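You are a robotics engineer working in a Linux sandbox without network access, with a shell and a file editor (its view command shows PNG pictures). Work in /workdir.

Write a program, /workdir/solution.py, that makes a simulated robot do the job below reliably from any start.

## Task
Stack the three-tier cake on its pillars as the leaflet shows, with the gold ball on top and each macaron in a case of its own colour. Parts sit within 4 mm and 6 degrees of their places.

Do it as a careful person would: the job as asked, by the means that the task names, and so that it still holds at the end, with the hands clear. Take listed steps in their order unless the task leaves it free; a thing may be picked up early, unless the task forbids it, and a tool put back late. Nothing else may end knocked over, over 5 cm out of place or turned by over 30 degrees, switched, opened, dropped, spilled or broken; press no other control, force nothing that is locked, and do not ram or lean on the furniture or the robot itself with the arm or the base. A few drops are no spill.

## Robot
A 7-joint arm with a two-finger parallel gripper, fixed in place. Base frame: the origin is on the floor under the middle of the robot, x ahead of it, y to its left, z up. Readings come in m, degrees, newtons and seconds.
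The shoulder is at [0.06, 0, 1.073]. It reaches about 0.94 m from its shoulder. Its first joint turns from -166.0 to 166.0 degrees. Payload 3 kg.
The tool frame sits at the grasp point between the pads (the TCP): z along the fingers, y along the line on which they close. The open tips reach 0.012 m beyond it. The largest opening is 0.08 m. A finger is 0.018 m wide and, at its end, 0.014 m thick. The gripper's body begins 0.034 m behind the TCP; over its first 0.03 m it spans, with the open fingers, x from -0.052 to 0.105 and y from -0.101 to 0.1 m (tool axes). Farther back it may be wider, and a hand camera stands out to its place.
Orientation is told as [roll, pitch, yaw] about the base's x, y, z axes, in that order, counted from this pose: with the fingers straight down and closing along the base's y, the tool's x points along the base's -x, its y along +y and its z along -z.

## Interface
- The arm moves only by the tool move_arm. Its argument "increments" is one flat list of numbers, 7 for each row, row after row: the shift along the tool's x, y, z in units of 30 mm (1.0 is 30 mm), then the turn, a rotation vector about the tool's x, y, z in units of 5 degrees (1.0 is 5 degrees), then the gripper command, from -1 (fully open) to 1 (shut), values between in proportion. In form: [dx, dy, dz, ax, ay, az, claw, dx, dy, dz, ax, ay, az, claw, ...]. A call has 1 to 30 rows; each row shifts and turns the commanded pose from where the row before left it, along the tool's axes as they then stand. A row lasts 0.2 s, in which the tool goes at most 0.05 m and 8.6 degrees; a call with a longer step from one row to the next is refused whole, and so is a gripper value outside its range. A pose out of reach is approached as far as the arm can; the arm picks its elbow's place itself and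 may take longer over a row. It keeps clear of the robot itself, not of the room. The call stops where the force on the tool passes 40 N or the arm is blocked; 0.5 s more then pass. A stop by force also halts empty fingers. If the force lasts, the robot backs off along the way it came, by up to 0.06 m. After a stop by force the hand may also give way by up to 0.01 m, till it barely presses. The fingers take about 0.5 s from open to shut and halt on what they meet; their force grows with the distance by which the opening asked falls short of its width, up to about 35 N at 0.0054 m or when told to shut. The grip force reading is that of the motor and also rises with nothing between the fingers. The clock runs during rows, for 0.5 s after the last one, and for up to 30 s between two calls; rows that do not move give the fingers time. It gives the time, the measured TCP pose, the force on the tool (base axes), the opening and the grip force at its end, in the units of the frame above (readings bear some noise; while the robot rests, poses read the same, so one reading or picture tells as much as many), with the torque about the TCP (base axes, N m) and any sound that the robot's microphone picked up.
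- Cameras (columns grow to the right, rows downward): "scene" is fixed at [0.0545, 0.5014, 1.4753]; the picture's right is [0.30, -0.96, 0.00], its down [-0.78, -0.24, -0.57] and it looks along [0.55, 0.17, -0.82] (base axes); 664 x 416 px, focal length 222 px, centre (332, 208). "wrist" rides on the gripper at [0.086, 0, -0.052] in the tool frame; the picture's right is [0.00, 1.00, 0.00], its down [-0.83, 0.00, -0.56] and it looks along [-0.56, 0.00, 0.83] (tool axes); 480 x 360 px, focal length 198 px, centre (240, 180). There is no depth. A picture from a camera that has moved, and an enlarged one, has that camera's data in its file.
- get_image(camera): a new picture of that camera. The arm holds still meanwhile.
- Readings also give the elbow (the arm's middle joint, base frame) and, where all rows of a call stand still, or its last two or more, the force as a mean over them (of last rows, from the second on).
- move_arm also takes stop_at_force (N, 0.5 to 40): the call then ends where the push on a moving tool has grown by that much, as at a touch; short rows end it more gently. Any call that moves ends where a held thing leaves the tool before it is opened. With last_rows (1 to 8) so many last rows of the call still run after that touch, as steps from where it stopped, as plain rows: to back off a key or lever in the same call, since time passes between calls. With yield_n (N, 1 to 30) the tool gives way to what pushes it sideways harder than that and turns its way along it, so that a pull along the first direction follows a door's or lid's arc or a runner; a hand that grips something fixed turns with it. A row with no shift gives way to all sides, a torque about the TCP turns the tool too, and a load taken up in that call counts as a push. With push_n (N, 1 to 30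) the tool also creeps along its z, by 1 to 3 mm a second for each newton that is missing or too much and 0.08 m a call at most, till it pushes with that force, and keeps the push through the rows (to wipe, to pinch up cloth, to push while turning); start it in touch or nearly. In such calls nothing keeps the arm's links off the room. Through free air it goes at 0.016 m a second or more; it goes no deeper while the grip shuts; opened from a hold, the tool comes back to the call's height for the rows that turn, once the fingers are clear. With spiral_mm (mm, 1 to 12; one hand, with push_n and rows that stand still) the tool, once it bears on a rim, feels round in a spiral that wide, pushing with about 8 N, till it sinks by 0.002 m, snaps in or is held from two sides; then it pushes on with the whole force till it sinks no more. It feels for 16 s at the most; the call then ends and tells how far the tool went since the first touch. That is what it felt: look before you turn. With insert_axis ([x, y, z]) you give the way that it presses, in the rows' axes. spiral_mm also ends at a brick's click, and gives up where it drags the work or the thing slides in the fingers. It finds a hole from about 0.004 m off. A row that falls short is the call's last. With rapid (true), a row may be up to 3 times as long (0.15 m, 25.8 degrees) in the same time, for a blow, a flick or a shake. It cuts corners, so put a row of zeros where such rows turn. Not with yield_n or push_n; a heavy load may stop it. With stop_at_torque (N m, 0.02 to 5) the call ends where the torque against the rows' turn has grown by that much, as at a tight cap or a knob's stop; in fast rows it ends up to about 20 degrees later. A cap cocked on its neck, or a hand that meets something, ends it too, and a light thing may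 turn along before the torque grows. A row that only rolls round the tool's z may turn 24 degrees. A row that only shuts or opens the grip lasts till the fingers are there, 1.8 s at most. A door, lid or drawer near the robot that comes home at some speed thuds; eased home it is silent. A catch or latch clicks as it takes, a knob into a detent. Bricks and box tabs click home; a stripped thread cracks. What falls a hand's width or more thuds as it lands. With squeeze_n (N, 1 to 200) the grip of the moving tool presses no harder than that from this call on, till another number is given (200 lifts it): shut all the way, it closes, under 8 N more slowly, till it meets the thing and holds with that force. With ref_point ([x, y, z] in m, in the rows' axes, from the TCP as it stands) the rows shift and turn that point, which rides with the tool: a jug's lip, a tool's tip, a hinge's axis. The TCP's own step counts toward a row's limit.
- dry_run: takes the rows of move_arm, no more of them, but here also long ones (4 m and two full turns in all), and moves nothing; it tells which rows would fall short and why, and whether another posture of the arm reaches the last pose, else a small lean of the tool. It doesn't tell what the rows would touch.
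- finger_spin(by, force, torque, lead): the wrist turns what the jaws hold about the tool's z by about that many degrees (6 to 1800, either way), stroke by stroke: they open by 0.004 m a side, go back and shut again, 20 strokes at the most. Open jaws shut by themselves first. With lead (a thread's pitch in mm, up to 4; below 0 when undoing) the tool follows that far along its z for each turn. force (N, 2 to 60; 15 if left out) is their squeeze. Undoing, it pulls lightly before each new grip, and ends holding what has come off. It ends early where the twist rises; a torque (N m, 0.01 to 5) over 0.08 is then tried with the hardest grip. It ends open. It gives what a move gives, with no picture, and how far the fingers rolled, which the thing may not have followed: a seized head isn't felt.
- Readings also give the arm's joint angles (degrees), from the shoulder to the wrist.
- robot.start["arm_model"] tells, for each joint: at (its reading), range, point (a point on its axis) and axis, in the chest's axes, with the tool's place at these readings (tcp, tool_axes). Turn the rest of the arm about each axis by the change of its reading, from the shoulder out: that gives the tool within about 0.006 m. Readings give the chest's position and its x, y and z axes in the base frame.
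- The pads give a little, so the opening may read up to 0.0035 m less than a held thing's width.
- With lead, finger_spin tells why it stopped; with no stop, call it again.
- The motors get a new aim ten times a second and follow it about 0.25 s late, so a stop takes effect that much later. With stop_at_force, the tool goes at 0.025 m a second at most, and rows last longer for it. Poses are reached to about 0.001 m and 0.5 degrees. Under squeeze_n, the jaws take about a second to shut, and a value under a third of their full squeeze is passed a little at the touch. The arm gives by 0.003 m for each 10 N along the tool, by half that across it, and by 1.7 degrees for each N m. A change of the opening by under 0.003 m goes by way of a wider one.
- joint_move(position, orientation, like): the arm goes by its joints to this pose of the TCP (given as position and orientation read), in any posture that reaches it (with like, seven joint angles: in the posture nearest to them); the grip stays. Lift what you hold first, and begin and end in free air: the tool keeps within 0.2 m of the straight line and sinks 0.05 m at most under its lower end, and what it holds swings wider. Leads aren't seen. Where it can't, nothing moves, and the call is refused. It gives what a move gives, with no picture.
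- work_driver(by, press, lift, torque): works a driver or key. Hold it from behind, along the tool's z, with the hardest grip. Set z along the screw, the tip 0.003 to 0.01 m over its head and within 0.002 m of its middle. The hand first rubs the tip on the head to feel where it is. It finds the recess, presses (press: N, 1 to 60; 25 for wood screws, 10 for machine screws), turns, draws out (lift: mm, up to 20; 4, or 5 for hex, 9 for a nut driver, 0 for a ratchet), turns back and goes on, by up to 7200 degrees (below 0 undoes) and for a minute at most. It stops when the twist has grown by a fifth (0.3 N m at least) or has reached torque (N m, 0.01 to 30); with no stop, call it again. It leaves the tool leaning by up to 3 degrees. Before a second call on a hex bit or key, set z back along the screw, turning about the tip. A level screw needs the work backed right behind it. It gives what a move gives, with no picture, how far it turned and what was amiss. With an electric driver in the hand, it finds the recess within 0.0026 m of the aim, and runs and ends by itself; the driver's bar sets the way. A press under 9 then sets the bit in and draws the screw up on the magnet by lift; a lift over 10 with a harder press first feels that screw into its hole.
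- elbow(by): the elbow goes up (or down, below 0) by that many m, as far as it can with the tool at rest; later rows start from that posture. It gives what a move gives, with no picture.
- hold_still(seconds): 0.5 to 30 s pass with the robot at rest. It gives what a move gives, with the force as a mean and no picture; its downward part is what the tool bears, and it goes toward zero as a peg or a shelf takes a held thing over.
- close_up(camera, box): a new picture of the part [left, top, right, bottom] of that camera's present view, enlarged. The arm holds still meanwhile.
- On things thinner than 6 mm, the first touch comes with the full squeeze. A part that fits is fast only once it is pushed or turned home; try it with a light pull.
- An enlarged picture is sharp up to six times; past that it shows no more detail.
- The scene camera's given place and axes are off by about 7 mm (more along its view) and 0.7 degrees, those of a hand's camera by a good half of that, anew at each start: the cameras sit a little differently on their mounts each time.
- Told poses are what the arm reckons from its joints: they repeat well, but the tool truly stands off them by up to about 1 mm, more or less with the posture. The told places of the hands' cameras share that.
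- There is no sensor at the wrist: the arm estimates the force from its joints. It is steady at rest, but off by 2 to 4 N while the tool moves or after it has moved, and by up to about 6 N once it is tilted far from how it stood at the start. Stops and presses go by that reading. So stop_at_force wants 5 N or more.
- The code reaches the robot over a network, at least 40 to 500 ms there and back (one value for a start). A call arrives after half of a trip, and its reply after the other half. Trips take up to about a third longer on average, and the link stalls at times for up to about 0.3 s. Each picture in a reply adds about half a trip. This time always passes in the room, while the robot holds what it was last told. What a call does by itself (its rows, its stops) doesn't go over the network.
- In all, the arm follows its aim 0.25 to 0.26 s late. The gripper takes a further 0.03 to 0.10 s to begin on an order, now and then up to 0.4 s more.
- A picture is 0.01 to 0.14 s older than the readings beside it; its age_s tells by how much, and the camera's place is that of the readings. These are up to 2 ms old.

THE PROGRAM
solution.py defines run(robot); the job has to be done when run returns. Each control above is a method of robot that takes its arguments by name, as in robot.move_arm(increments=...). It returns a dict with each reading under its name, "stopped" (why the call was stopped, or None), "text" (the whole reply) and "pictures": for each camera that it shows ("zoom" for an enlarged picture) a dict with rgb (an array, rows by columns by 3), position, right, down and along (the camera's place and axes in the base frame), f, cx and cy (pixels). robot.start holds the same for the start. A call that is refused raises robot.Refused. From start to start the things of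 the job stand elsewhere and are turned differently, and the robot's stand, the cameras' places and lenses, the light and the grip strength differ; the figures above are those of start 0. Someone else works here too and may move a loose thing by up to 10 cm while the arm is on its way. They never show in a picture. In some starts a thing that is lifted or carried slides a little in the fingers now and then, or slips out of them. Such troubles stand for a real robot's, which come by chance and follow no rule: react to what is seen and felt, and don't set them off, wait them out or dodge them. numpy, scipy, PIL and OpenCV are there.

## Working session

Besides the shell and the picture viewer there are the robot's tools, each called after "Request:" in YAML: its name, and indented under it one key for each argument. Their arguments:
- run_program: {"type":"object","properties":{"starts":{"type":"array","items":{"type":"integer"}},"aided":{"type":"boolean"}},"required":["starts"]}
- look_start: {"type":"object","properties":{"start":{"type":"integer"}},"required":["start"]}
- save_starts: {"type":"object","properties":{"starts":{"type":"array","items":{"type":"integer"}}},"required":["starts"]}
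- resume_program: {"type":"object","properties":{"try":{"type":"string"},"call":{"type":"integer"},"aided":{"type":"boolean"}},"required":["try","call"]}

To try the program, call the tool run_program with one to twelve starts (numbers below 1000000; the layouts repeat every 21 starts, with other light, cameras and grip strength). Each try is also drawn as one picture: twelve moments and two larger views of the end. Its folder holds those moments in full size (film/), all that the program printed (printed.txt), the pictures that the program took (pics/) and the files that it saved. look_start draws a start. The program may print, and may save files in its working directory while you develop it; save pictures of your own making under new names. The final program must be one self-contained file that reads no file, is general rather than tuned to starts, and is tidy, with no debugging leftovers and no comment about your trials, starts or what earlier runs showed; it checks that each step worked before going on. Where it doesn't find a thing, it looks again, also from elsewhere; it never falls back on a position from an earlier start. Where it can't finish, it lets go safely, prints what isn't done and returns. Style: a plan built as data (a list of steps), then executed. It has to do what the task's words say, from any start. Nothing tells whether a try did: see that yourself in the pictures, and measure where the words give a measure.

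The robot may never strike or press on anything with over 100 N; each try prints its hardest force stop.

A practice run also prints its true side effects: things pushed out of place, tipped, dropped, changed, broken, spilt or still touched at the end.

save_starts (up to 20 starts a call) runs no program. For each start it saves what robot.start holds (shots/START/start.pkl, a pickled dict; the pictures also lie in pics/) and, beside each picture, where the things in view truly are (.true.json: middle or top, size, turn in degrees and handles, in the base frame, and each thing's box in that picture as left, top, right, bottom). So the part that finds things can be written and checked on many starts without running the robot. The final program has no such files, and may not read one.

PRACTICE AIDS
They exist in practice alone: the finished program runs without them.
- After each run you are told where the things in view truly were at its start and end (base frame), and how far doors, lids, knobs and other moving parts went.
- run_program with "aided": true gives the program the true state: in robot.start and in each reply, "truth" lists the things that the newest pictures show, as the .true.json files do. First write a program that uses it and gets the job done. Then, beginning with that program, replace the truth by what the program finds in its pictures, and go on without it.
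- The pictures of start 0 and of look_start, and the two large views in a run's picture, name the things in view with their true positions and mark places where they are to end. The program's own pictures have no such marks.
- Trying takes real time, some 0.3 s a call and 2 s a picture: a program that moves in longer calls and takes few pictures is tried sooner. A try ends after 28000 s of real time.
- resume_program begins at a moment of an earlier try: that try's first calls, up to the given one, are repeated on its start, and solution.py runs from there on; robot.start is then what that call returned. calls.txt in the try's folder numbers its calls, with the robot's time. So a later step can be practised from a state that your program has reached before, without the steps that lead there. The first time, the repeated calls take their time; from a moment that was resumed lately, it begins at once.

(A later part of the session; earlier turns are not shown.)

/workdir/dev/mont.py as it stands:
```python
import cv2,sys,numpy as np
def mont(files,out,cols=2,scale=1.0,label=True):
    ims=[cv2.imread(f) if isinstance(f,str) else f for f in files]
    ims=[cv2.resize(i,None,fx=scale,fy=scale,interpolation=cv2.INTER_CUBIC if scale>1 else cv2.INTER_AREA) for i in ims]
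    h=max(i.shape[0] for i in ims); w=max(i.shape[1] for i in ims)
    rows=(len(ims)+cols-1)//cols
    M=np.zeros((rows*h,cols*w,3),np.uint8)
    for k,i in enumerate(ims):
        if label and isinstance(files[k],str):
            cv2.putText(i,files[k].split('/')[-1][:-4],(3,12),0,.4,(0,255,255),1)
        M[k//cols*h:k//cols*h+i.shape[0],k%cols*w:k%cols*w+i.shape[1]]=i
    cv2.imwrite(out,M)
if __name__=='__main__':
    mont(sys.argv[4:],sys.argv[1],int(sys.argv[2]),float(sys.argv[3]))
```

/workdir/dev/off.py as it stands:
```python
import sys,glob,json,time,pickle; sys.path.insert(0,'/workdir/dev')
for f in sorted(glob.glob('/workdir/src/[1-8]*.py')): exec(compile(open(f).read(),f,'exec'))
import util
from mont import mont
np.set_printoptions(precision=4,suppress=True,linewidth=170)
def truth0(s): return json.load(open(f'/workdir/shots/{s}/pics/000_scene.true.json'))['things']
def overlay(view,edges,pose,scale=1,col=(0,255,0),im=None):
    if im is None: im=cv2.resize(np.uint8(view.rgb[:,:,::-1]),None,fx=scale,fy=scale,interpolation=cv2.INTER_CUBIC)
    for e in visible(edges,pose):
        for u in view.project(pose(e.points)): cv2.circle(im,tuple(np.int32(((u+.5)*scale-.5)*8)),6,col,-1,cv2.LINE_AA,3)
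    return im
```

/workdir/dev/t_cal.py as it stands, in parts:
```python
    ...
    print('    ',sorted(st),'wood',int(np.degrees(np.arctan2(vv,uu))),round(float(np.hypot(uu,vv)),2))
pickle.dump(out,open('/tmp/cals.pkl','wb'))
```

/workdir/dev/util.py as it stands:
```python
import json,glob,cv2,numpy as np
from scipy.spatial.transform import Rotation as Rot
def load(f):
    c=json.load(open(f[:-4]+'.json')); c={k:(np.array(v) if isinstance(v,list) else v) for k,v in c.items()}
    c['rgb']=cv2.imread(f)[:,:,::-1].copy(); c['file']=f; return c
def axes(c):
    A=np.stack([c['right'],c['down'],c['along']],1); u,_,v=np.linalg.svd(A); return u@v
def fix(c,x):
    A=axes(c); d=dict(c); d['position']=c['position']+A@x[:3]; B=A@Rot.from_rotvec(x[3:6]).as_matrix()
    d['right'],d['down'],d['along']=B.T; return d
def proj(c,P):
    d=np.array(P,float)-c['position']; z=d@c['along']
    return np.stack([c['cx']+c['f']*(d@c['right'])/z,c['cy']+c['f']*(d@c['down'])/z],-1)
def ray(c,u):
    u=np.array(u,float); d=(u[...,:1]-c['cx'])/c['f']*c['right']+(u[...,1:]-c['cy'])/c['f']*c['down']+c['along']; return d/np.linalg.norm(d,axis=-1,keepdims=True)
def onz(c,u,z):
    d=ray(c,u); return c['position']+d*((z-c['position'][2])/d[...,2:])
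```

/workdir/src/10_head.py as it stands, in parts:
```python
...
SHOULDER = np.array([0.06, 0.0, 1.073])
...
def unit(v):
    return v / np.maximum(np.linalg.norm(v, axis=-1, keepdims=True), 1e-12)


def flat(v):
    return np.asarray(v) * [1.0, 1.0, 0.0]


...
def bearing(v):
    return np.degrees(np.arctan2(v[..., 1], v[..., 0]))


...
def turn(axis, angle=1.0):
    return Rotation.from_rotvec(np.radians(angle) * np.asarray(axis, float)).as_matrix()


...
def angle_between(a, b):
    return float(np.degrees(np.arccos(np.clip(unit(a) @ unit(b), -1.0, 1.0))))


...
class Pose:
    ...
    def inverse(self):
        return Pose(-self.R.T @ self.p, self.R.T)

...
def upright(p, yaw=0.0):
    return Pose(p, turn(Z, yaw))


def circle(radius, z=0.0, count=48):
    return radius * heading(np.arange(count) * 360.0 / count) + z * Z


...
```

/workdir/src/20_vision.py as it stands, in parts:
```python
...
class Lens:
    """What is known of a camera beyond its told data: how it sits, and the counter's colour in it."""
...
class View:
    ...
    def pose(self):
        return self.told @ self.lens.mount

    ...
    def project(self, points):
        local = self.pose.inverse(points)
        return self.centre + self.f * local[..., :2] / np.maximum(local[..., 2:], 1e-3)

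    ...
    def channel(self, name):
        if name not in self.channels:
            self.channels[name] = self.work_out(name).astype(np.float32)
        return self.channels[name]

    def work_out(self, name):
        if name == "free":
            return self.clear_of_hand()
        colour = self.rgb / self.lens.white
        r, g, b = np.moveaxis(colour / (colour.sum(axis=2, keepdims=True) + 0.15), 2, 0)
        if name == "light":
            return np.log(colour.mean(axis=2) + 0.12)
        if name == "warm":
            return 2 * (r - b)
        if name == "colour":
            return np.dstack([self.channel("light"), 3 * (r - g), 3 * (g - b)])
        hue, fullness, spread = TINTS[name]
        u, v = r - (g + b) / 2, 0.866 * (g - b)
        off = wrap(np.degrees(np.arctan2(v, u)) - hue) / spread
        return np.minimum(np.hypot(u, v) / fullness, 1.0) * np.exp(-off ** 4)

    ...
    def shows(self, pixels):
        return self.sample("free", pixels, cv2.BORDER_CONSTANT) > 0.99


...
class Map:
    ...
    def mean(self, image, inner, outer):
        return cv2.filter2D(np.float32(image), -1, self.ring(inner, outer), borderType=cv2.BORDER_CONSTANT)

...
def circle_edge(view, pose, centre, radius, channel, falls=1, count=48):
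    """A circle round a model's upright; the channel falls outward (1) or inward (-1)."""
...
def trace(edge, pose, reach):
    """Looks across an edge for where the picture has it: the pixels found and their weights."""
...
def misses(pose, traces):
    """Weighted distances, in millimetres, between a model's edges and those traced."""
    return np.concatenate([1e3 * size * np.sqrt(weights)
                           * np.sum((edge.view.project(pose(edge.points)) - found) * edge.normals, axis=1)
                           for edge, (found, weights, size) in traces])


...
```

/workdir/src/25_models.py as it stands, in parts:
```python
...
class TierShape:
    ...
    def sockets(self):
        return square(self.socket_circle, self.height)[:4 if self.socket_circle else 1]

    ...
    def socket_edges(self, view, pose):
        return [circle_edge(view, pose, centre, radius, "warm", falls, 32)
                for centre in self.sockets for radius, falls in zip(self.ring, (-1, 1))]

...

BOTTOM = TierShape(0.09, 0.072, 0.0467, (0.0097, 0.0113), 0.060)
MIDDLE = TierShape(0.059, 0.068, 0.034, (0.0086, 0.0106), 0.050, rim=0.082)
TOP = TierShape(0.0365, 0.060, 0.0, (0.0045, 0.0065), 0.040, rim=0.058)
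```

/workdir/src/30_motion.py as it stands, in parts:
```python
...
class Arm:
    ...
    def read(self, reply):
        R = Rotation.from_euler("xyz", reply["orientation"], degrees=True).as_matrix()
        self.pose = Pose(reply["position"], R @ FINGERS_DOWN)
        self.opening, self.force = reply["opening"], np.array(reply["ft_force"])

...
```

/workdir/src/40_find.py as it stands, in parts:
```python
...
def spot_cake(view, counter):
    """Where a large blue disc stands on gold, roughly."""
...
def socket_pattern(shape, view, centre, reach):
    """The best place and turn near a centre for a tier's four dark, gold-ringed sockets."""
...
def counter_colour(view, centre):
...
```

View /tmp/m.png

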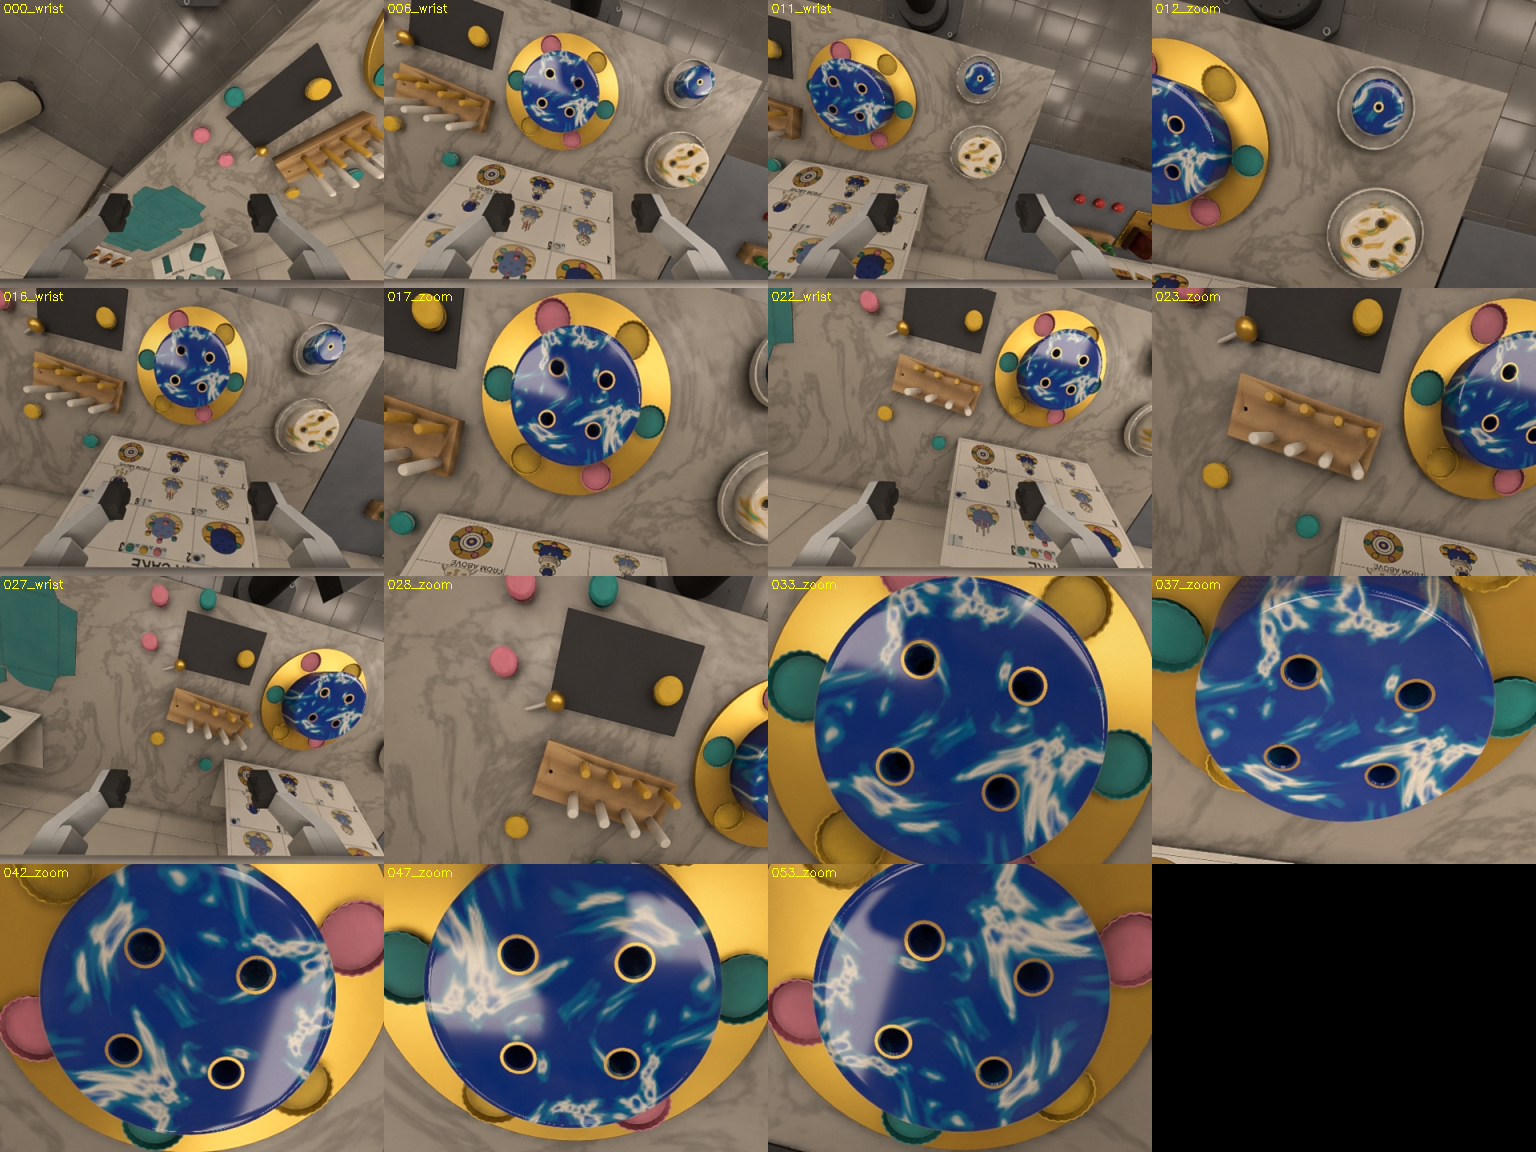

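```bash
cd /workdir; cat > /tmp/d.py <<'E'
exec(open('/workdir/dev/off.py').read())
s=0
fs=sorted(glob.glob(f'runs/009_start{s}/pics/*.png')); t=time.time()
pics=[util.load(f) for f in fs]
lens=Lens(np.median(pics[1]['rgb'].reshape(-1,3),0)); V=[View(p,lens,.08) for p in pics[1:]]
c=spot_cake(V[4],.74)[0]; print(c)
lens.white=counter_colour(V[4],flat(c)+.74*Z); print(lens.white)
for v in V: v.channels={}
rough=socket_pattern(BOTTOM,V[5],flat(c)+.74*Z,.04); print(rough.p,rough.yaw)
ims=[]
for v in V[-5:]:
    r=socket_pattern(BOTTOM,v,rough.p,.03); print(r.p,r.yaw)
    f=fit(BOTTOM.socket_edges,[v],r,(9,9,9,1,1,3),(.002,.0012,.0007)); print(f.pose.p,f.pose.yaw,f.support, v.channel('free').mean())
    ims.append(overlay(v,BOTTOM.socket_edges(v,f.pose),f.pose))
mont(ims,'/tmp/m.png',3)
E
python3 /tmp/d.py
```

```text
[0.325 0.44  0.79 ]
[134. 120. 104.]
[0.3282 0.4408 0.74  ] 0.0
[0.3282 0.4396 0.74  ] 0.0
[0.3267 0.4401 0.7377] -0.5265679865494026 0.57421875 1.0
[0.3282 0.4408 0.74  ] 0.0
[0.3278 0.4413 0.7383] -0.10377859931603034 0.6015625 1.0
[0.3234 0.4408 0.74  ] 0.0
[0.3219 0.4412 0.7374] 0.0019142016145113246 0.515625 1.0
[0.3222 0.4372 0.74  ] 0.0
[0.3218 0.4361 0.7367] -0.12769105266203515 0.4765625 1.0
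[0.327 0.436 0.74 ] 0.0
[0.3275 0.4357 0.7381] -0.15932380119135026 0.53125 1.0
```

View /tmp/m.png

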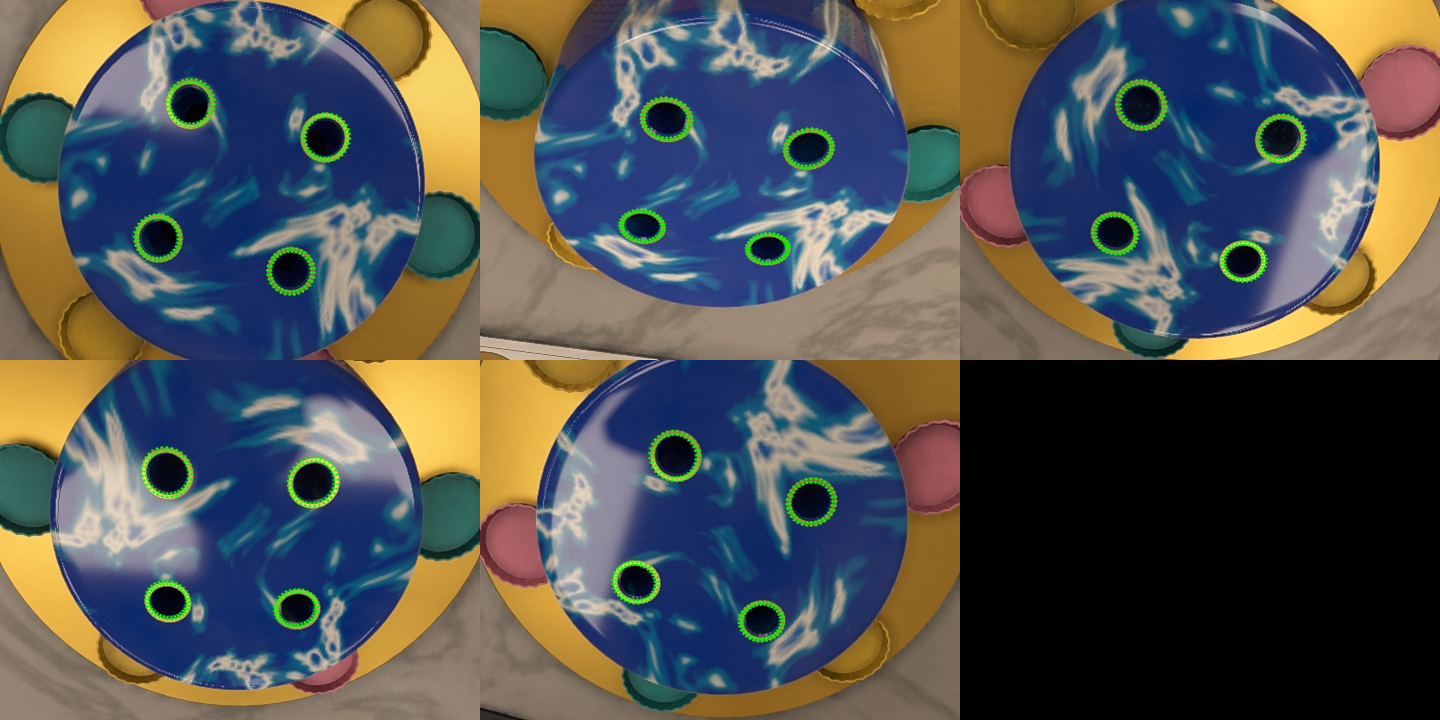

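```bash
cd /workdir; python3 -c "
import json
d=json.load(open('shots/0/pics/000_scene.true.json'))
print([k for k in d if k!='things'])
for t in d['things']:
    if 'pillar' not in t['name']: print(t)
"; ls runs/002_start3/pics runs/003_start3/pics runs/004_start0/pics | grep png | tr '\n' ' '
```

```text
['time_s']
{'name': 'middle tier', 'centre': [0.128, 0.736, 0.774], 'size': [0.164, 0.164, 0.068], 'yaw': -84.0, 'tilt': 0, 'foot_top_z': [0.74, 0.808], 'box': [237, 276, 293, 335]}
{'name': 'top tier', 'centre': [0.028, 0.561, 0.77], 'size': [0.116, 0.116, 0.06], 'yaw': -46.0, 'tilt': 0, 'foot_top_z': [0.74, 0.8], 'box': [286, 337, 330, 392]}
{'name': 'chocolate ball', 'centre': [0.614, 0.144, 0.754], 'size': [0.032, 0.032, 0.072], 'yaw': -108.0, 'tilt': 70, 'foot_top_z': [0.726, 0.781], 'box': [462, 217, 472, 229]}
{'name': 'teal macaron', 'centre': [0.689, 0.448, 0.752], 'size': [0.041, 0.041, 0.024], 'yaw': 0.0, 'tilt': 0, 'foot_top_z': [0.74, 0.764], 'box': [385, 184, 395, 194]}
{'name': 'yellow macaron', 'centre': [0.441, 0.227, 0.757], 'size': [0.041, 0.041, 0.024], 'yaw': -146.0, 'tilt': 0, 'foot_top_z': [0.745, 0.769], 'box': [437, 251, 451, 264]}
{'name': 'pink macaron', 'centre': [0.554, -0.008, 0.752], 'size': [0.041, 0.041, 0.024], 'yaw': -42.0, 'tilt': 0, 'foot_top_z': [0.74, 0.764], 'box': [506, 241, 521, 254]}
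{'name': 'teal macaron', 'centre': [0.458, 0.058, 0.752], 'size': [0.041, 0.041, 0.024], 'yaw': -159.0, 'tilt': 0, 'foot_top_z': [0.74, 0.764], 'box': [488, 261, 504, 274]}
{'name': 'yellow macaron', 'centre': [0.77, 0.293, 0.752], 'size': [0.041, 0.041, 0.024], 'yaw': -140.0, 'tilt': 0, 'foot_top_z': [0.74, 0.764], 'box': [424, 179, 435, 188]}
000_scene.png 000_wrist.png 001_zoom.png 002_zoom.png 003_zoom.png 004_zoom.png 000_scene.png 000_wrist.png 002_scene.png 003_zoom.png 005_scene.png 006_zoom.png 008_wrist.png 009_zoom.png 010_zoom.png 011_zoom.png 012_zoom.png 000_scene.png 000_wrist.png 001_zoom.png 003_zoom.png 008_wrist.png 009_zoom.png 011_wrist.png 012_zoom.png 015_wrist.png 016_zoom.png 020_wrist.png 021_zoom.png 022_zoom.png 
```

```bash
cd /workdir; python3 dev/mont.py /tmp/m.png 3 1.0 runs/003_start3/pics/{003,006,009,010,011,012}_zoom.png runs/004_start0/pics/{009,012,021}_zoom.png
```

```text
(no output)
```

View /tmp/m.png

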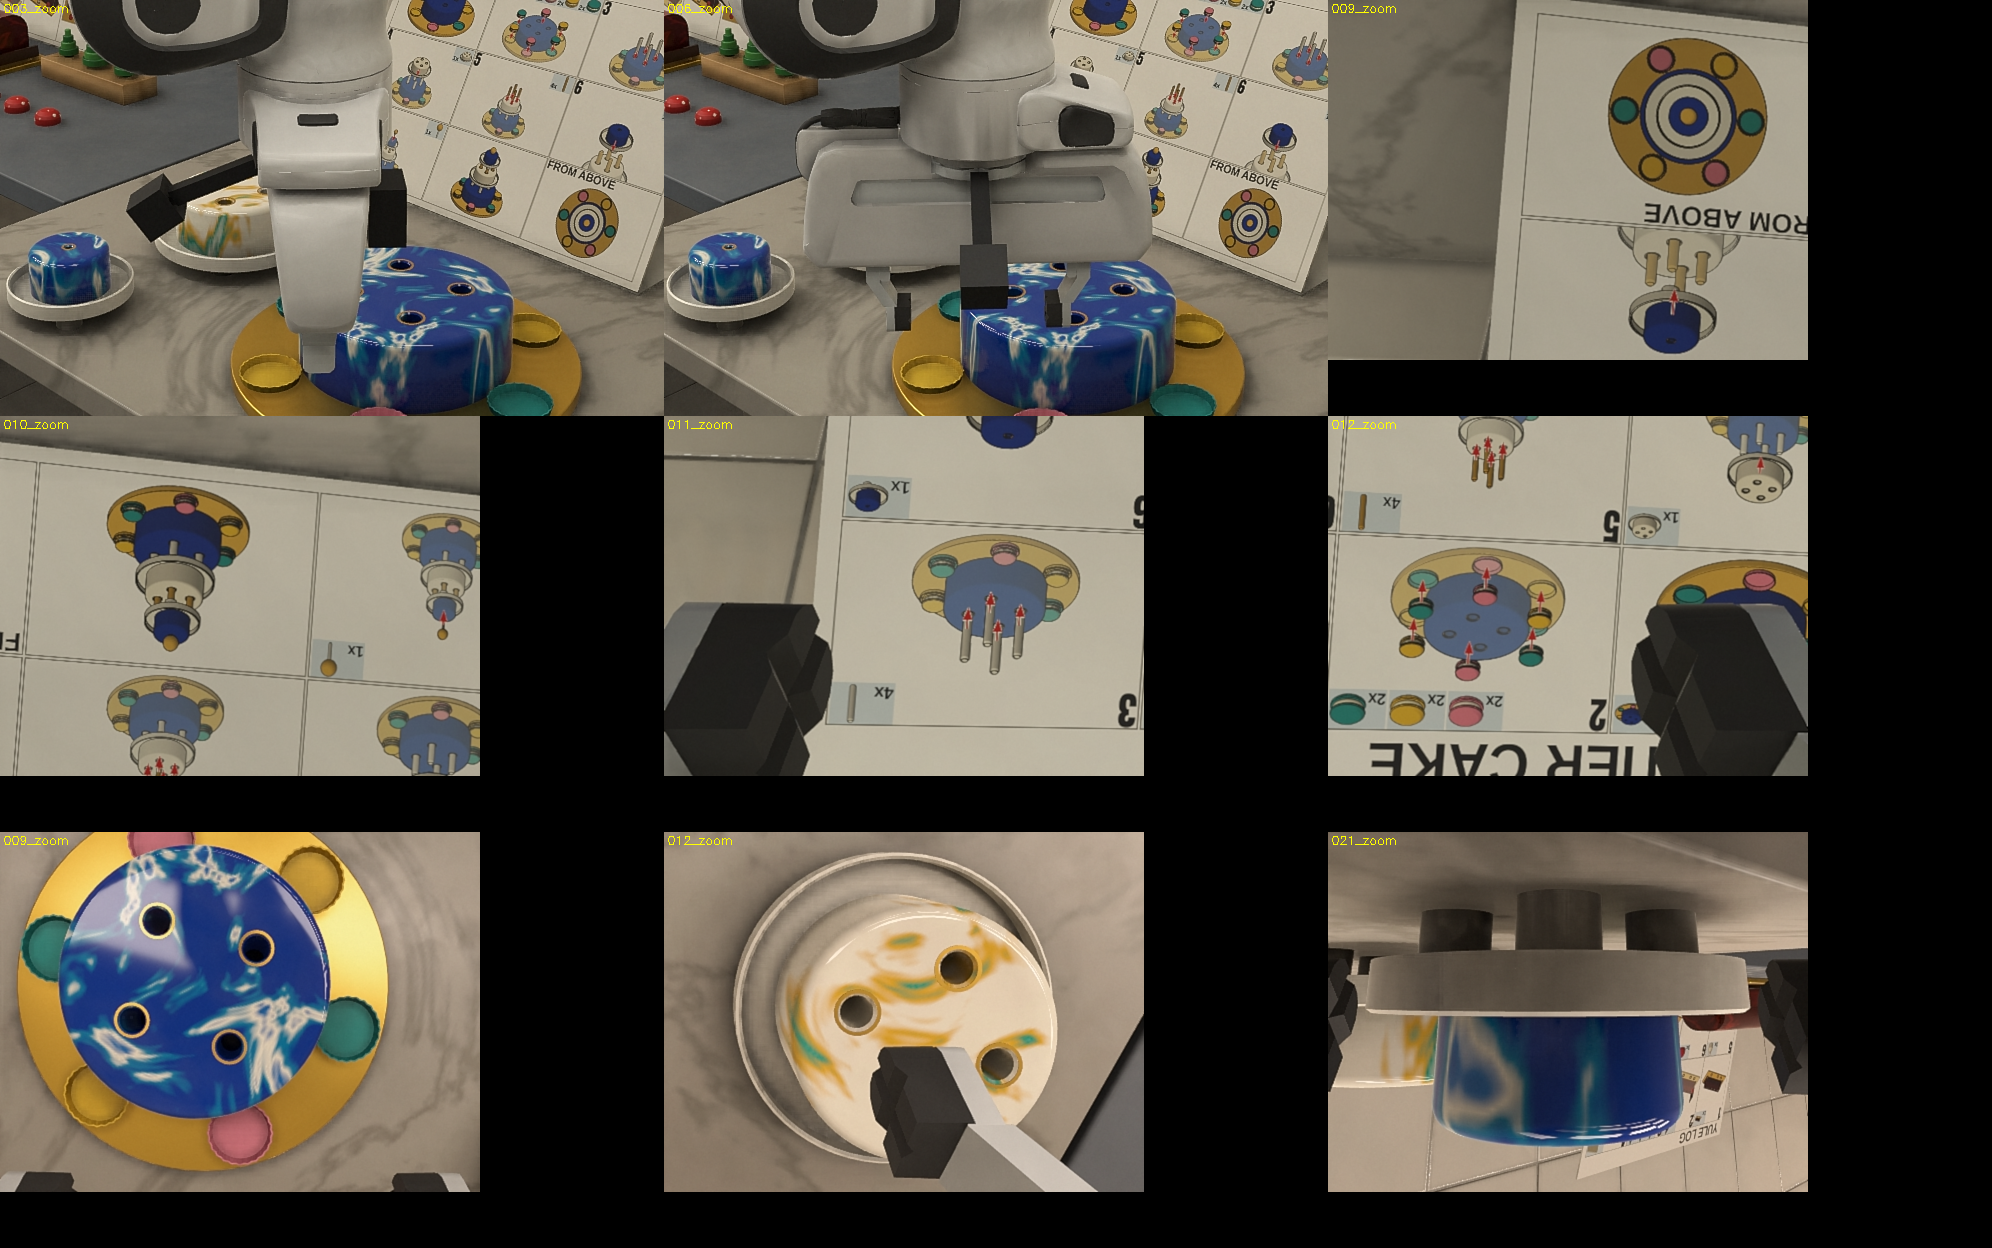

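```bash
cd /workdir; python3 - <<'E'
import re
p='src/20_vision.py'; s=open(p).read()
s=s.replace("""            return 2 * (r - b)""","""            return (colour[..., 0] - colour[..., 2]) / 2""")
open(p,'w').write(s)
p='src/25_models.py'; s=open(p).read()
s=s.replace("""        return [circle_edge(view, pose, centre, radius, "warm", falls, 32)
                for centre in self.sockets for radius, falls in zip(self.ring, (-1, 1))]""","""        return [circle_edge(view, pose, centre, radius, channel, falls, 32) for centre in self.sockets
                for radius, channel, falls in zip(self.ring, ("light", "warm"), (-1, 1))]""")
open(p,'w').write(s)
E
python3 /tmp/d.py | tail -6; python3 dev/t_cal.py
```

```text
[0.3234 0.4408 0.74  ] 0.0
[0.3226 0.4415 0.7379] -0.40396144967973 0.76171875 1.0
[0.3222 0.4372 0.74  ] 0.0
[0.3212 0.4365 0.7385] -0.594651221171922 0.734375 1.0
[0.327 0.436 0.74 ] 0.0
[0.3276 0.4357 0.7376] -0.45340539948842645 0.77734375 1.0
0 [array([0.335, 0.44 , 0.79 ])] [] [0.325 0.44  0.79 ] | [0.3251 0.4385 0.7412] -0.2 [ 3.1824 -2.7581 -5.217 ] [-0.22 -0.33 -0.07] [134. 120. 104.] 2.2
     [('choco', 44, 0.31), ('pink', -19, 0.13), ('short', 44, 0.23), ('teal', -178, 0.27), ('teal', -177, 0.24), ('yello', 48, 0.27), ('yello', 48, 0.29)] wood 33 0.13Traceback (most recent call last):
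  File "/workdir/dev/t_cal.py", line 12, in <module>
    cake=calibrate(lens,V[-5:],rough)
  File "/workdir/src/40_find.py", line 43, in calibrate
    raise Trouble("the bottom tier's sockets aren't clear in the pictures")
Trouble: the bottom tier's sockets aren't clear in the pictures
```

```bash
cd /workdir; cat > /tmp/d.py <<'E'
exec(open('/workdir/dev/off.py').read())
ims=[]
for s in (0,1,6,8):
  fs=sorted(glob.glob(f'runs/009_start{s}/pics/*.png')); t=time.time()
  pics=[util.load(f) for f in fs]
  lens=Lens(np.median(pics[1]['rgb'].reshape(-1,3),0)); V=[View(p,lens,.08) for p in pics[1:]]
  c=spot_cake(V[4],.74)[0]; print(c)
  lens.white=counter_colour(V[4],flat(c)+.74*Z); print(lens.white)
  for v in V: v.channels={}
  rough=socket_pattern(BOTTOM,V[5],flat(c)+.74*Z,.04); print(rough.p,rough.yaw)
  for v in V[-5:-2]:
    r=socket_pattern(BOTTOM,v,rough.p,.03)
    f=fit(BOTTOM.socket_edges,[v],r,(9,9,9,1,1,3),(.002,.0012,.0007)); print(f.pose.p,round(f.pose.yaw,2),round(f.support,2),end=' ')
    tr=[(e,trace(e,f.pose,.001)) for e in BOTTOM.socket_edges(v,f.pose)]
    print([ (round(float(np.median(misses(f.pose,[t]))),2)) for t in tr], round(tr[0][1][2]*1e3,2))
    u=v.project(f.pose(BOTTOM.sockets[0])).astype(int); im=overlay(v,BOTTOM.socket_edges(v,f.pose),f.pose,4); ims.append(im[max(0,u[1]*4-130):u[1]*4+130,max(0,u[0]*4-130):u[0]*4+130])
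mont(ims,'/tmp/m.png',6)
E
python3 /tmp/d.py
```

```text
[0.325 0.44  0.79 ]
[134. 120. 104.]
[0.3282 0.4408 0.74  ] 0.0
[0.327  0.4392 0.7357] -0.16 0.69 [-0.65, -0.34, -0.48, -0.34, -0.57, -0.32, -0.28, -0.27] 0.48
[0.3279 0.4417 0.7392] -0.08 0.86 [-0.34, -0.28, -0.39, -0.24, -0.34, -0.25, -0.31, -0.22] 0.5
[0.3226 0.4415 0.7379] -0.4 0.76 [-0.29, -0.23, -0.39, -0.29, -0.54, -0.28, -0.42, -0.24] 0.45
[0.355 0.475 0.79 ]
[157. 138. 115.]
[0.3558 0.4794 0.74  ] 0.0
[0.3556 0.4802 0.7435] 0.24 0.55 [-0.79, -0.34, -0.47, -0.37, -0.59, -0.39, -0.21, -0.38] 0.47
[0.3541 0.478  0.7456] 0.59 0.68 [-0.5, -0.25, -0.56, -0.25, -0.58, -0.25, -0.2, -0.23] 0.5
[0.3559 0.4702 0.7455] 0.45 0.69 [-0.28, -0.22, -0.52, -0.26, -0.63, -0.38, -0.46, -0.32] 0.43
[0.435 0.395 0.79 ]
[178. 165. 136.]
[0.4358 0.3994 0.74  ] 0.0
[0.4347 0.3996 0.7348] -0.4 0.75 [-0.33, -0.27, -0.58, -0.29, -0.5, -0.4, -0.17, -0.36] 0.49
[0.4365 0.4011 0.7357] -0.01 0.89 [-0.21, -0.31, -0.28, -0.3, -0.18, -0.26, -0.21, -0.25] 0.52
[0.4339 0.4054 0.7357] -0.31 0.79 [-0.26, -0.21, -0.36, -0.28, -0.47, -0.32, -0.43, -0.28] 0.46
[0.33  0.445 0.79 ]
[142. 124. 106.]
[0.3284 0.4458 0.74  ] 0.0
[0.3267 0.4426 0.7298] 0.17 0.47 [-0.99, -0.36, -0.52, -0.34, -0.57, -0.39, -0.58, -0.21] 0.49
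[0.3301 0.4495 0.7356] 0.01 0.62 [-0.36, -0.29, -0.24, -0.22, -0.55, -0.26, -0.3, -0.25] 0.5
[0.3178 0.441  0.7323] 0.21 0.5 [-0.89, -0.28, -0.6, -0.38, -0.94, -0.33, -0.6, -0.29] 0.45
```

View /tmp/m.png

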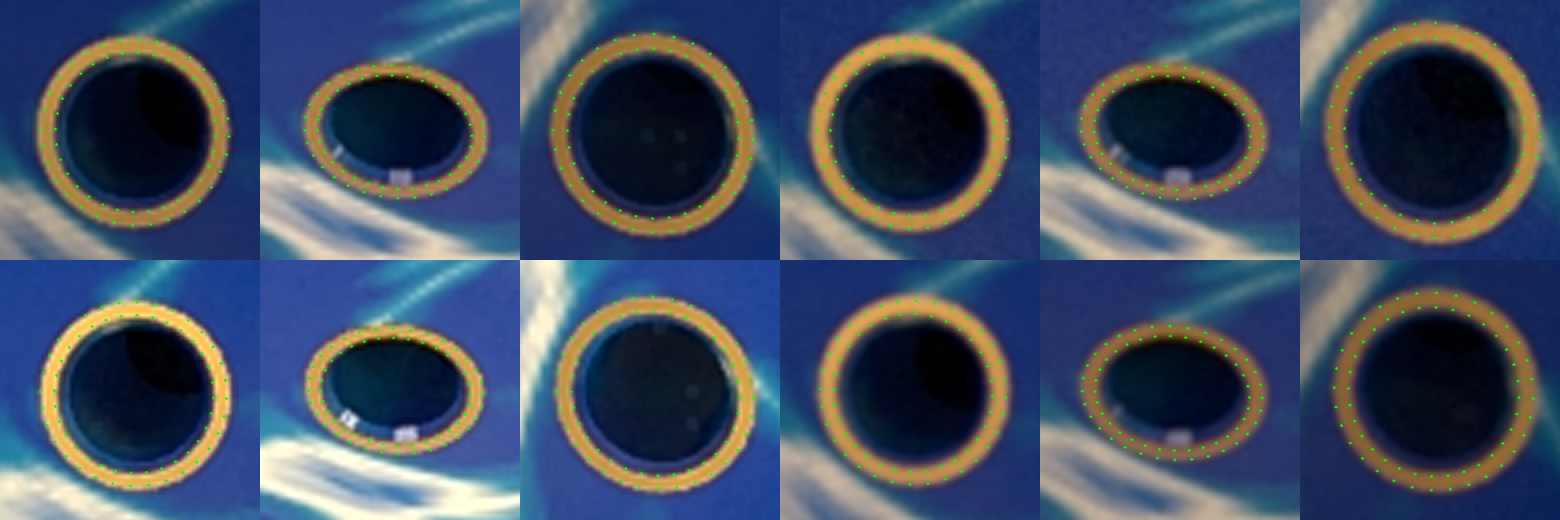

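```bash
cd /workdir; python3 - <<'E'
p='src/25_models.py'; s=open(p).read()
s=s.replace("""        return [circle_edge(view, pose, centre, radius, channel, falls, 32) for centre in self.sockets
                for radius, channel, falls in zip(self.ring, ("light", "warm"), (-1, 1))]""","""        return [circle_edge(view, pose, centre, radius, "warm", falls, 32)
                for centre in self.sockets for radius, falls in zip(self.ring, (-1, 1))]""")
s=s.replace("(0.0097, 0.0113)","(0.0094, 0.0116)").replace("(0.0086, 0.0106)","(0.0084, 0.0106)")
open(p,'w').write(s)
E
python3 /tmp/d.py | grep -v '^\[[0-9. ]*\]$' | head -8; python3 dev/t_cal.py
```

```text
[0.3282 0.4408 0.74  ] 0.0
[0.3273 0.4395 0.7356] -0.17 1.0 [0.09, -0.06, 0.08, -0.02, 0.04, -0.08, 0.06, 0.01] 0.48
[0.3282 0.4424 0.738 ] -0.04 1.0 [-0.14, -0.08, -0.21, -0.11, 0.01, -0.02, 0.05, -0.01] 0.51
[0.3226 0.4415 0.7366] -0.13 1.0 [0.11, -0.0, 0.0, -0.09, -0.1, -0.17, 0.07, -0.04] 0.45
[0.3558 0.4794 0.74  ] 0.0
[0.3556 0.4805 0.7434] 0.31 1.0 [0.04, -0.09, 0.06, -0.05, 0.02, -0.13, -0.03, -0.09] 0.47
[0.3542 0.4782 0.7445] 0.55 0.98 [-0.17, -0.09, -0.25, -0.11, -0.04, -0.05, 0.01, -0.03] 0.5
[0.3564 0.4699 0.7444] 0.46 1.0 [0.12, -0.01, 0.01, -0.08, -0.11, -0.21, 0.08, -0.06] 0.43
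0 [array([0.335, 0.44 , 0.79 ])] [] [0.325 0.44  0.79 ] | [0.3251 0.4385 0.741 ] -0.18 [ 3.3804 -2.4677 -5.2233] [-0.17 -0.37 -0.07] [134. 120. 104.] 1.4
     [('choco', 44, 0.31), ('pink', -20, 0.13), ('short', 44, 0.23), ('teal', -178, 0.27), ('teal', -177, 0.24), ('yello', 48, 0.27), ('yello', 48, 0.29)] wood 33 0.13
1 [array([0.365, 0.47 , 0.79 ])] [array([0.355, 0.48 , 0.79 ])] [0.355 0.475 0.79 ] | [0.3604 0.4751 0.7406] 0.34 [-4.5238 -1.6574  2.9082] [ 0.12 -0.34 -0.03] [157. 138. 115.] 1.7
     [('choco', 47, 0.22), ('pink', -21, 0.13), ('short', 43, 0.23), ('teal', -178, 0.25), ('teal', -177, 0.24), ('yello', 48, 0.27), ('yello', 48, 0.29)] wood 33 0.14
3 [array([0.485, 0.27 , 0.79 ])] [array([0.505, 0.335, 0.79 ])] [0.5   0.335 0.79 ] | [0.5023 0.3329 0.74  ] -0.09 [ 0.0601 -2.5355  1.4871] [-0.29  0.13 -0.17] [126. 119. 104.] 1.4
     [('choco', 47, 0.2), ('pink', -19, 0.14), ('short', 44, 0.26), ('teal', -178, 0.25), ('teal', -177, 0.24), ('yello', 47, 0.31), ('yello', 48, 0.28)] wood 33 0.15
4 [array([0.41, 0.35, 0.79])] [array([0.435, 0.405, 0.79 ])] [0.43 0.4  0.79] | [0.4329 0.4033 0.7402] -0.51 [-2.3959  4.7747 -5.0725] [-0.01  0.08  0.78] [159. 145. 122.] 1.5
     [('choco', 45, 0.28), ('pink', -16, 0.14), ('short', 44, 0.25), ('teal', -178, 0.25), ('teal', -177, 0.25), ('yello', 47, 0.28), ('yello', 48, 0.27)] wood 35 0.18
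5 [array([0.33, 0.39, 0.79])] [array([0.33, 0.44, 0.79])] [0.325 0.435 0.79 ] | [0.326  0.4392 0.7405] 0.0 [-0.4219  3.3133 -3.2963] [ 0.13 -0.33  0.2 ] [176. 158. 134.] 1.5
     [('choco', 56, 0.19), ('pink', -21, 0.12), ('short', 47, 0.19), ('teal', -178, 0.25), ('teal', -177, 0.23), ('yello', 47, 0.27), ('yello', 50, 0.28)] wood 33 0.12
6 [array([0.42 , 0.365, 0.79 ])] [array([0.41, 0.4 , 0.79])] [0.435 0.395 0.79 ] | [0.4323 0.4022 0.7395] -0.14 [ 3.0543 -2.0804 -5.0234] [-0.51  0.1   0.11] [178. 165. 136.] 1.5
     [('choco', 69, 0.15), ('pink', -21, 0.12), ('short', 44, 0.24), ('teal', -177, 0.25), ('teal', -176, 0.24), ('yello', 47, 0.3), ('yello', 50, 0.27)] wood 32 0.13
7 [array([0.425, 0.33 , 0.79 ])] [array([0.415, 0.4  , 0.79 ])] [0.43  0.405 0.79 ] | [0.4309 0.4028 0.7409] -0.27 [0.4323 1.7998 3.7446] [0.29 0.22 0.47] [122. 106.  90.] 1.4
     [('choco', 47, 0.19), ('pink', -19, 0.15), ('short', 43, 0.26), ('teal', -179, 0.25), ('teal', -177, 0.25), ('yello', 47, 0.29), ('yello', 49, 0.27)] wood 33 0.14
8 [array([0.32 , 0.445, 0.79 ])] [] [0.33  0.445 0.79 ] | [0.3259 0.4386 0.7409] 0.03 [ -1.7057  -2.2298 -12.7706] [ 0.18 -0.11  0.24] [142. 124. 106.] 1.5
     [('choco', 48, 0.2), ('pink', -21, 0.13), ('short', 43, 0.21), ('teal', -177, 0.25), ('teal', -177, 0.26), ('yello', 48, 0.27), ('yello', 48, 0.28)] wood 31 0.13
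```

```bash
cd /workdir; cat >> dev/off.py <<'E'
def survey_views(s):
    cal=pickle.load(open('/tmp/cals.pkl','rb'))[s]
    lens=Lens(cal[2]); lens.mount=Pose(cal[0],cal[1])
    fs=sorted(glob.glob(f'/workdir/runs/009_start{s}/pics/*.png'))
    V=[View(util.load(f),lens,.08) for f in fs[1:]]
    return V,upright(cal[3],cal[4])
E
cp /tmp/cals.pkl dev/cals.pkl; sed -i 's#/tmp/cals.pkl#/workdir/dev/cals.pkl#' dev/off.py dev/t_cal.py
cat > /tmp/d.py <<'E'
exec(open('/workdir/dev/off.py').read())
def landmarks(views):
    sift=cv2.SIFT_create(contrastThreshold=0.015)
    seen=[]
    for view in views:
        grey=cv2.resize(np.uint8(view.rgb.mean(axis=2)),None,fx=2,fy=2,interpolation=cv2.INTER_CUBIC)
        keys,marks=sift.detectAndCompute(grey,cv2.resize(np.uint8(view.channel("free")),None,fx=2,fy=2))
        seen.append((view.pose.p,view.ray((np.array([k.pt for k in keys])-0.5)/2),marks))
    points=[]
    for (a,ra,ma),(b,rb,mb) in itertools.combinations(seen,2):
        pairs=np.array([(m.queryIdx,m.trainIdx) for m,n in cv2.BFMatcher().knnMatch(ma,mb,k=2) if m.distance<.8*n.distance])
        u,v=ra[pairs[:,0]],rb[pairs[:,1]]
        n=np.cross(u,v); size=np.maximum(np.sum(n*n,axis=1),1e-9)
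        s=np.sum(np.cross(b-a,v)*n,axis=1)/size; t=np.sum(np.cross(b-a,u)*n,axis=1)/size
        p,q=a+s[:,None]*u,b+t[:,None]*v
        points.append(((p+q)/2)[(np.linalg.norm(p-q,axis=1)<.003)&(size>.02)&(s>.1)&(t>.1)])
    return np.vstack(points)
ims=[]
for s in (0,1,3,4,5,6,7,8):
    V,cake=survey_views(s); t=time.time()
    P=landmarks([V[1],V[2],V[4],V[6],V[8]]); P=P[P[:,2]>.765]; print(s,len(P),round(time.time()-t,1))
    im=np.zeros((400,500,3),np.uint8); R=turn(Z,-45)
    for p in P:
        q=R@(p-cake.p); cv2.circle(im,(int(250-q[1]*350),int(300-q[0]*350)),1,tuple(int(x) for x in cv2.applyColorMap(np.uint8([[np.clip(q[2]*800,0,255)]]),cv2.COLORMAP_JET)[0,0]),-1)
    for th in truth0(s):
        q=R@(np.array(th['centre'])-cake.p); cv2.circle(im,(int(250-q[1]*350),int(300-q[0]*350)),int(th['size'][0]*175),(255,255,255),1)
    cv2.circle(im,(250,300),int(.148*350),(255,255,255),1); q=R@(SHOULDER-cake.p); cv2.circle(im,(int(250-q[1]*350),int(300-q[0]*350)),int(.8*350),(90,90,90),1)
    ims.append(im)
mont(ims,'/tmp/m.png',4)
E
python3 /tmp/d.py
```

```text
0 1009 3.5
1 730 2.2
3 846 1.9
4 922 3.3
5 739 2.6
6 969 4.2
7 755 3.2
8 579 1.4
```

View /tmp/m.png

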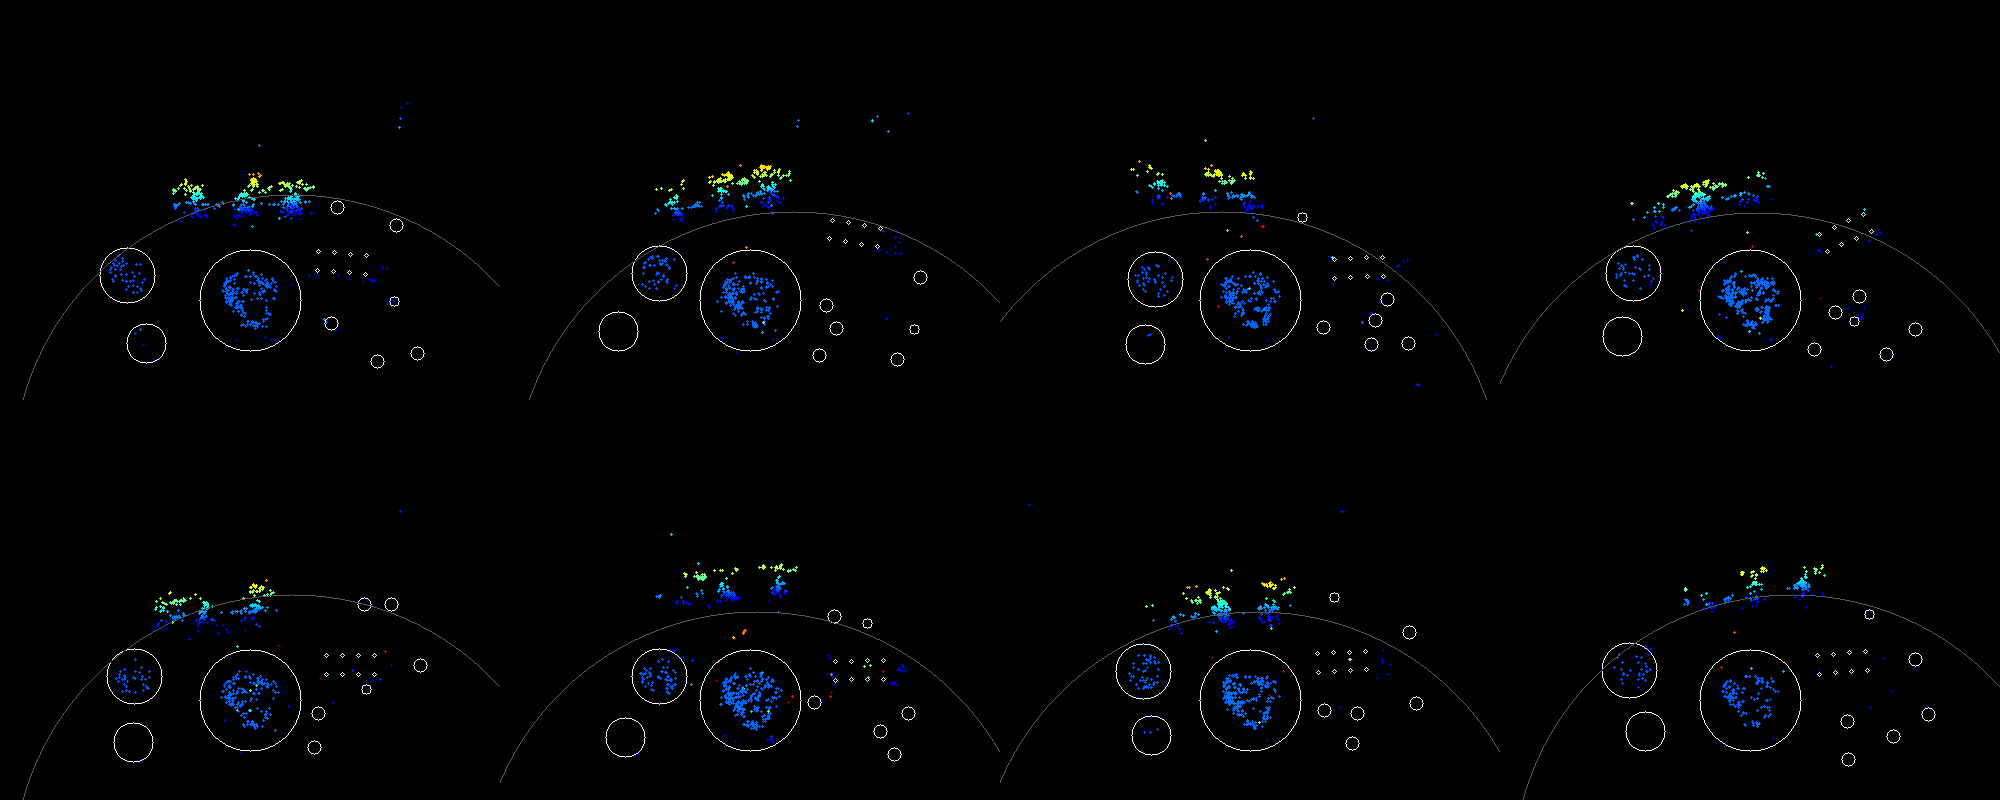

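```bash
cd /workdir; cat > /tmp/d2.py <<'E'
src=open('/tmp/d.py').read(); exec(src[:src.index('ims=[]')])
ims=[]
for s in (0,1,3,4,5,6,7,8):
    V,cake=survey_views(s); t=time.time()
    P=landmarks([V[1],V[2],V[4],V[6],V[8]]); P=P[(P[:,2]>.765)&(np.linalg.norm(flat(P-cake.p),axis=1)>.17)]
    tri=P[np.random.default_rng(0).integers(len(P),size=(1500,3))]
    n=unit(np.cross(tri[:,1]-tri[:,0],tri[:,2]-tri[:,0]))
    inl=np.abs(n@P.T-np.sum(n*tri[:,0],1)[:,None])<.004
    k=(inl.sum(1)*(np.abs(n[:,2])<.8)*(np.linalg.norm(n,axis=1)>.5)).argmax(); Q=P[inl[k]]
    n=np.linalg.svd(Q-Q.mean(0),full_matrices=False)[2][2]; n*=np.sign(n[2]); a=unit(np.cross(Z,n)); up=np.cross(n,a)
    o=Q.mean(0); o=o-up*(o[2]-.74)/up[2]
    pose=Pose(o,np.column_stack([a,up,n])); L=pose.inverse(Q)
    print(s,len(Q),round(angle_between(up,Z),1),round(float(bearing(a)),1),L.min(0),L.max(0),np.percentile(L[:,0],[1,99]))
    g=np.dstack([*np.meshgrid(np.arange(-.33,.33,.0015),np.arange(.36,-.03,-.0015)),np.zeros((260,440))])
    acc=[]
    for v in (V[1],V[2],V[4],V[6]):
        u=v.project(pose(g)); im=cv2.remap(v.rgb,np.float32(u),None,1); im[~v.shows(u)]=np.nan; acc.append(im)
    im=np.uint8(np.nan_to_num(np.nanmedian(acc,0))[:,:,::-1]).copy()
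    for q in L: cv2.circle(im,(int((q[0]+.33)/.0015),int((.36-q[1])/.0015)),1,(0,255,0),-1)
    ims.append(im)
mont(ims,'/tmp/m.png',4)
E
python3 /tmp/d2.py 2>&1 | grep -v -i warn
```

```text
  im=np.uint8(np.nan_to_num(np.nanmedian(acc,0))[:,:,::-1]).copy()
0 378 30.0 -44.0 [-0.2098  0.0287 -0.0038] [0.1907 0.2698 0.0042] [-0.2081  0.1815]
1 302 30.2 -35.3 [-0.2238  0.0296 -0.0054] [0.1726 0.2758 0.0044] [-0.196   0.1561]
3 232 30.1 -48.1 [-0.22    0.0286 -0.0042] [0.1577 0.2621 0.0046] [-0.2035  0.1562]
4 239 29.0 -33.5 [-0.2034  0.031  -0.0043] [0.1946 0.2295 0.0047] [-0.2008  0.1726]
5 226 30.2 -40.4 [-0.1852  0.0293 -0.0039] [0.1688 0.262  0.0044] [-0.1753  0.1579]
6 192 30.3 -39.9 [-0.2268  0.0294 -0.0034] [0.1787 0.2166 0.0041] [-0.2179  0.1706]
7 240 30.2 -39.8 [-0.2389  0.0299 -0.0036] [0.1869 0.2637 0.0042] [-0.2212  0.1715]
8 196 29.9 -37.0 [-0.246   0.0286 -0.0038] [0.1619 0.2383 0.0035] [-0.2442  0.1617]
```

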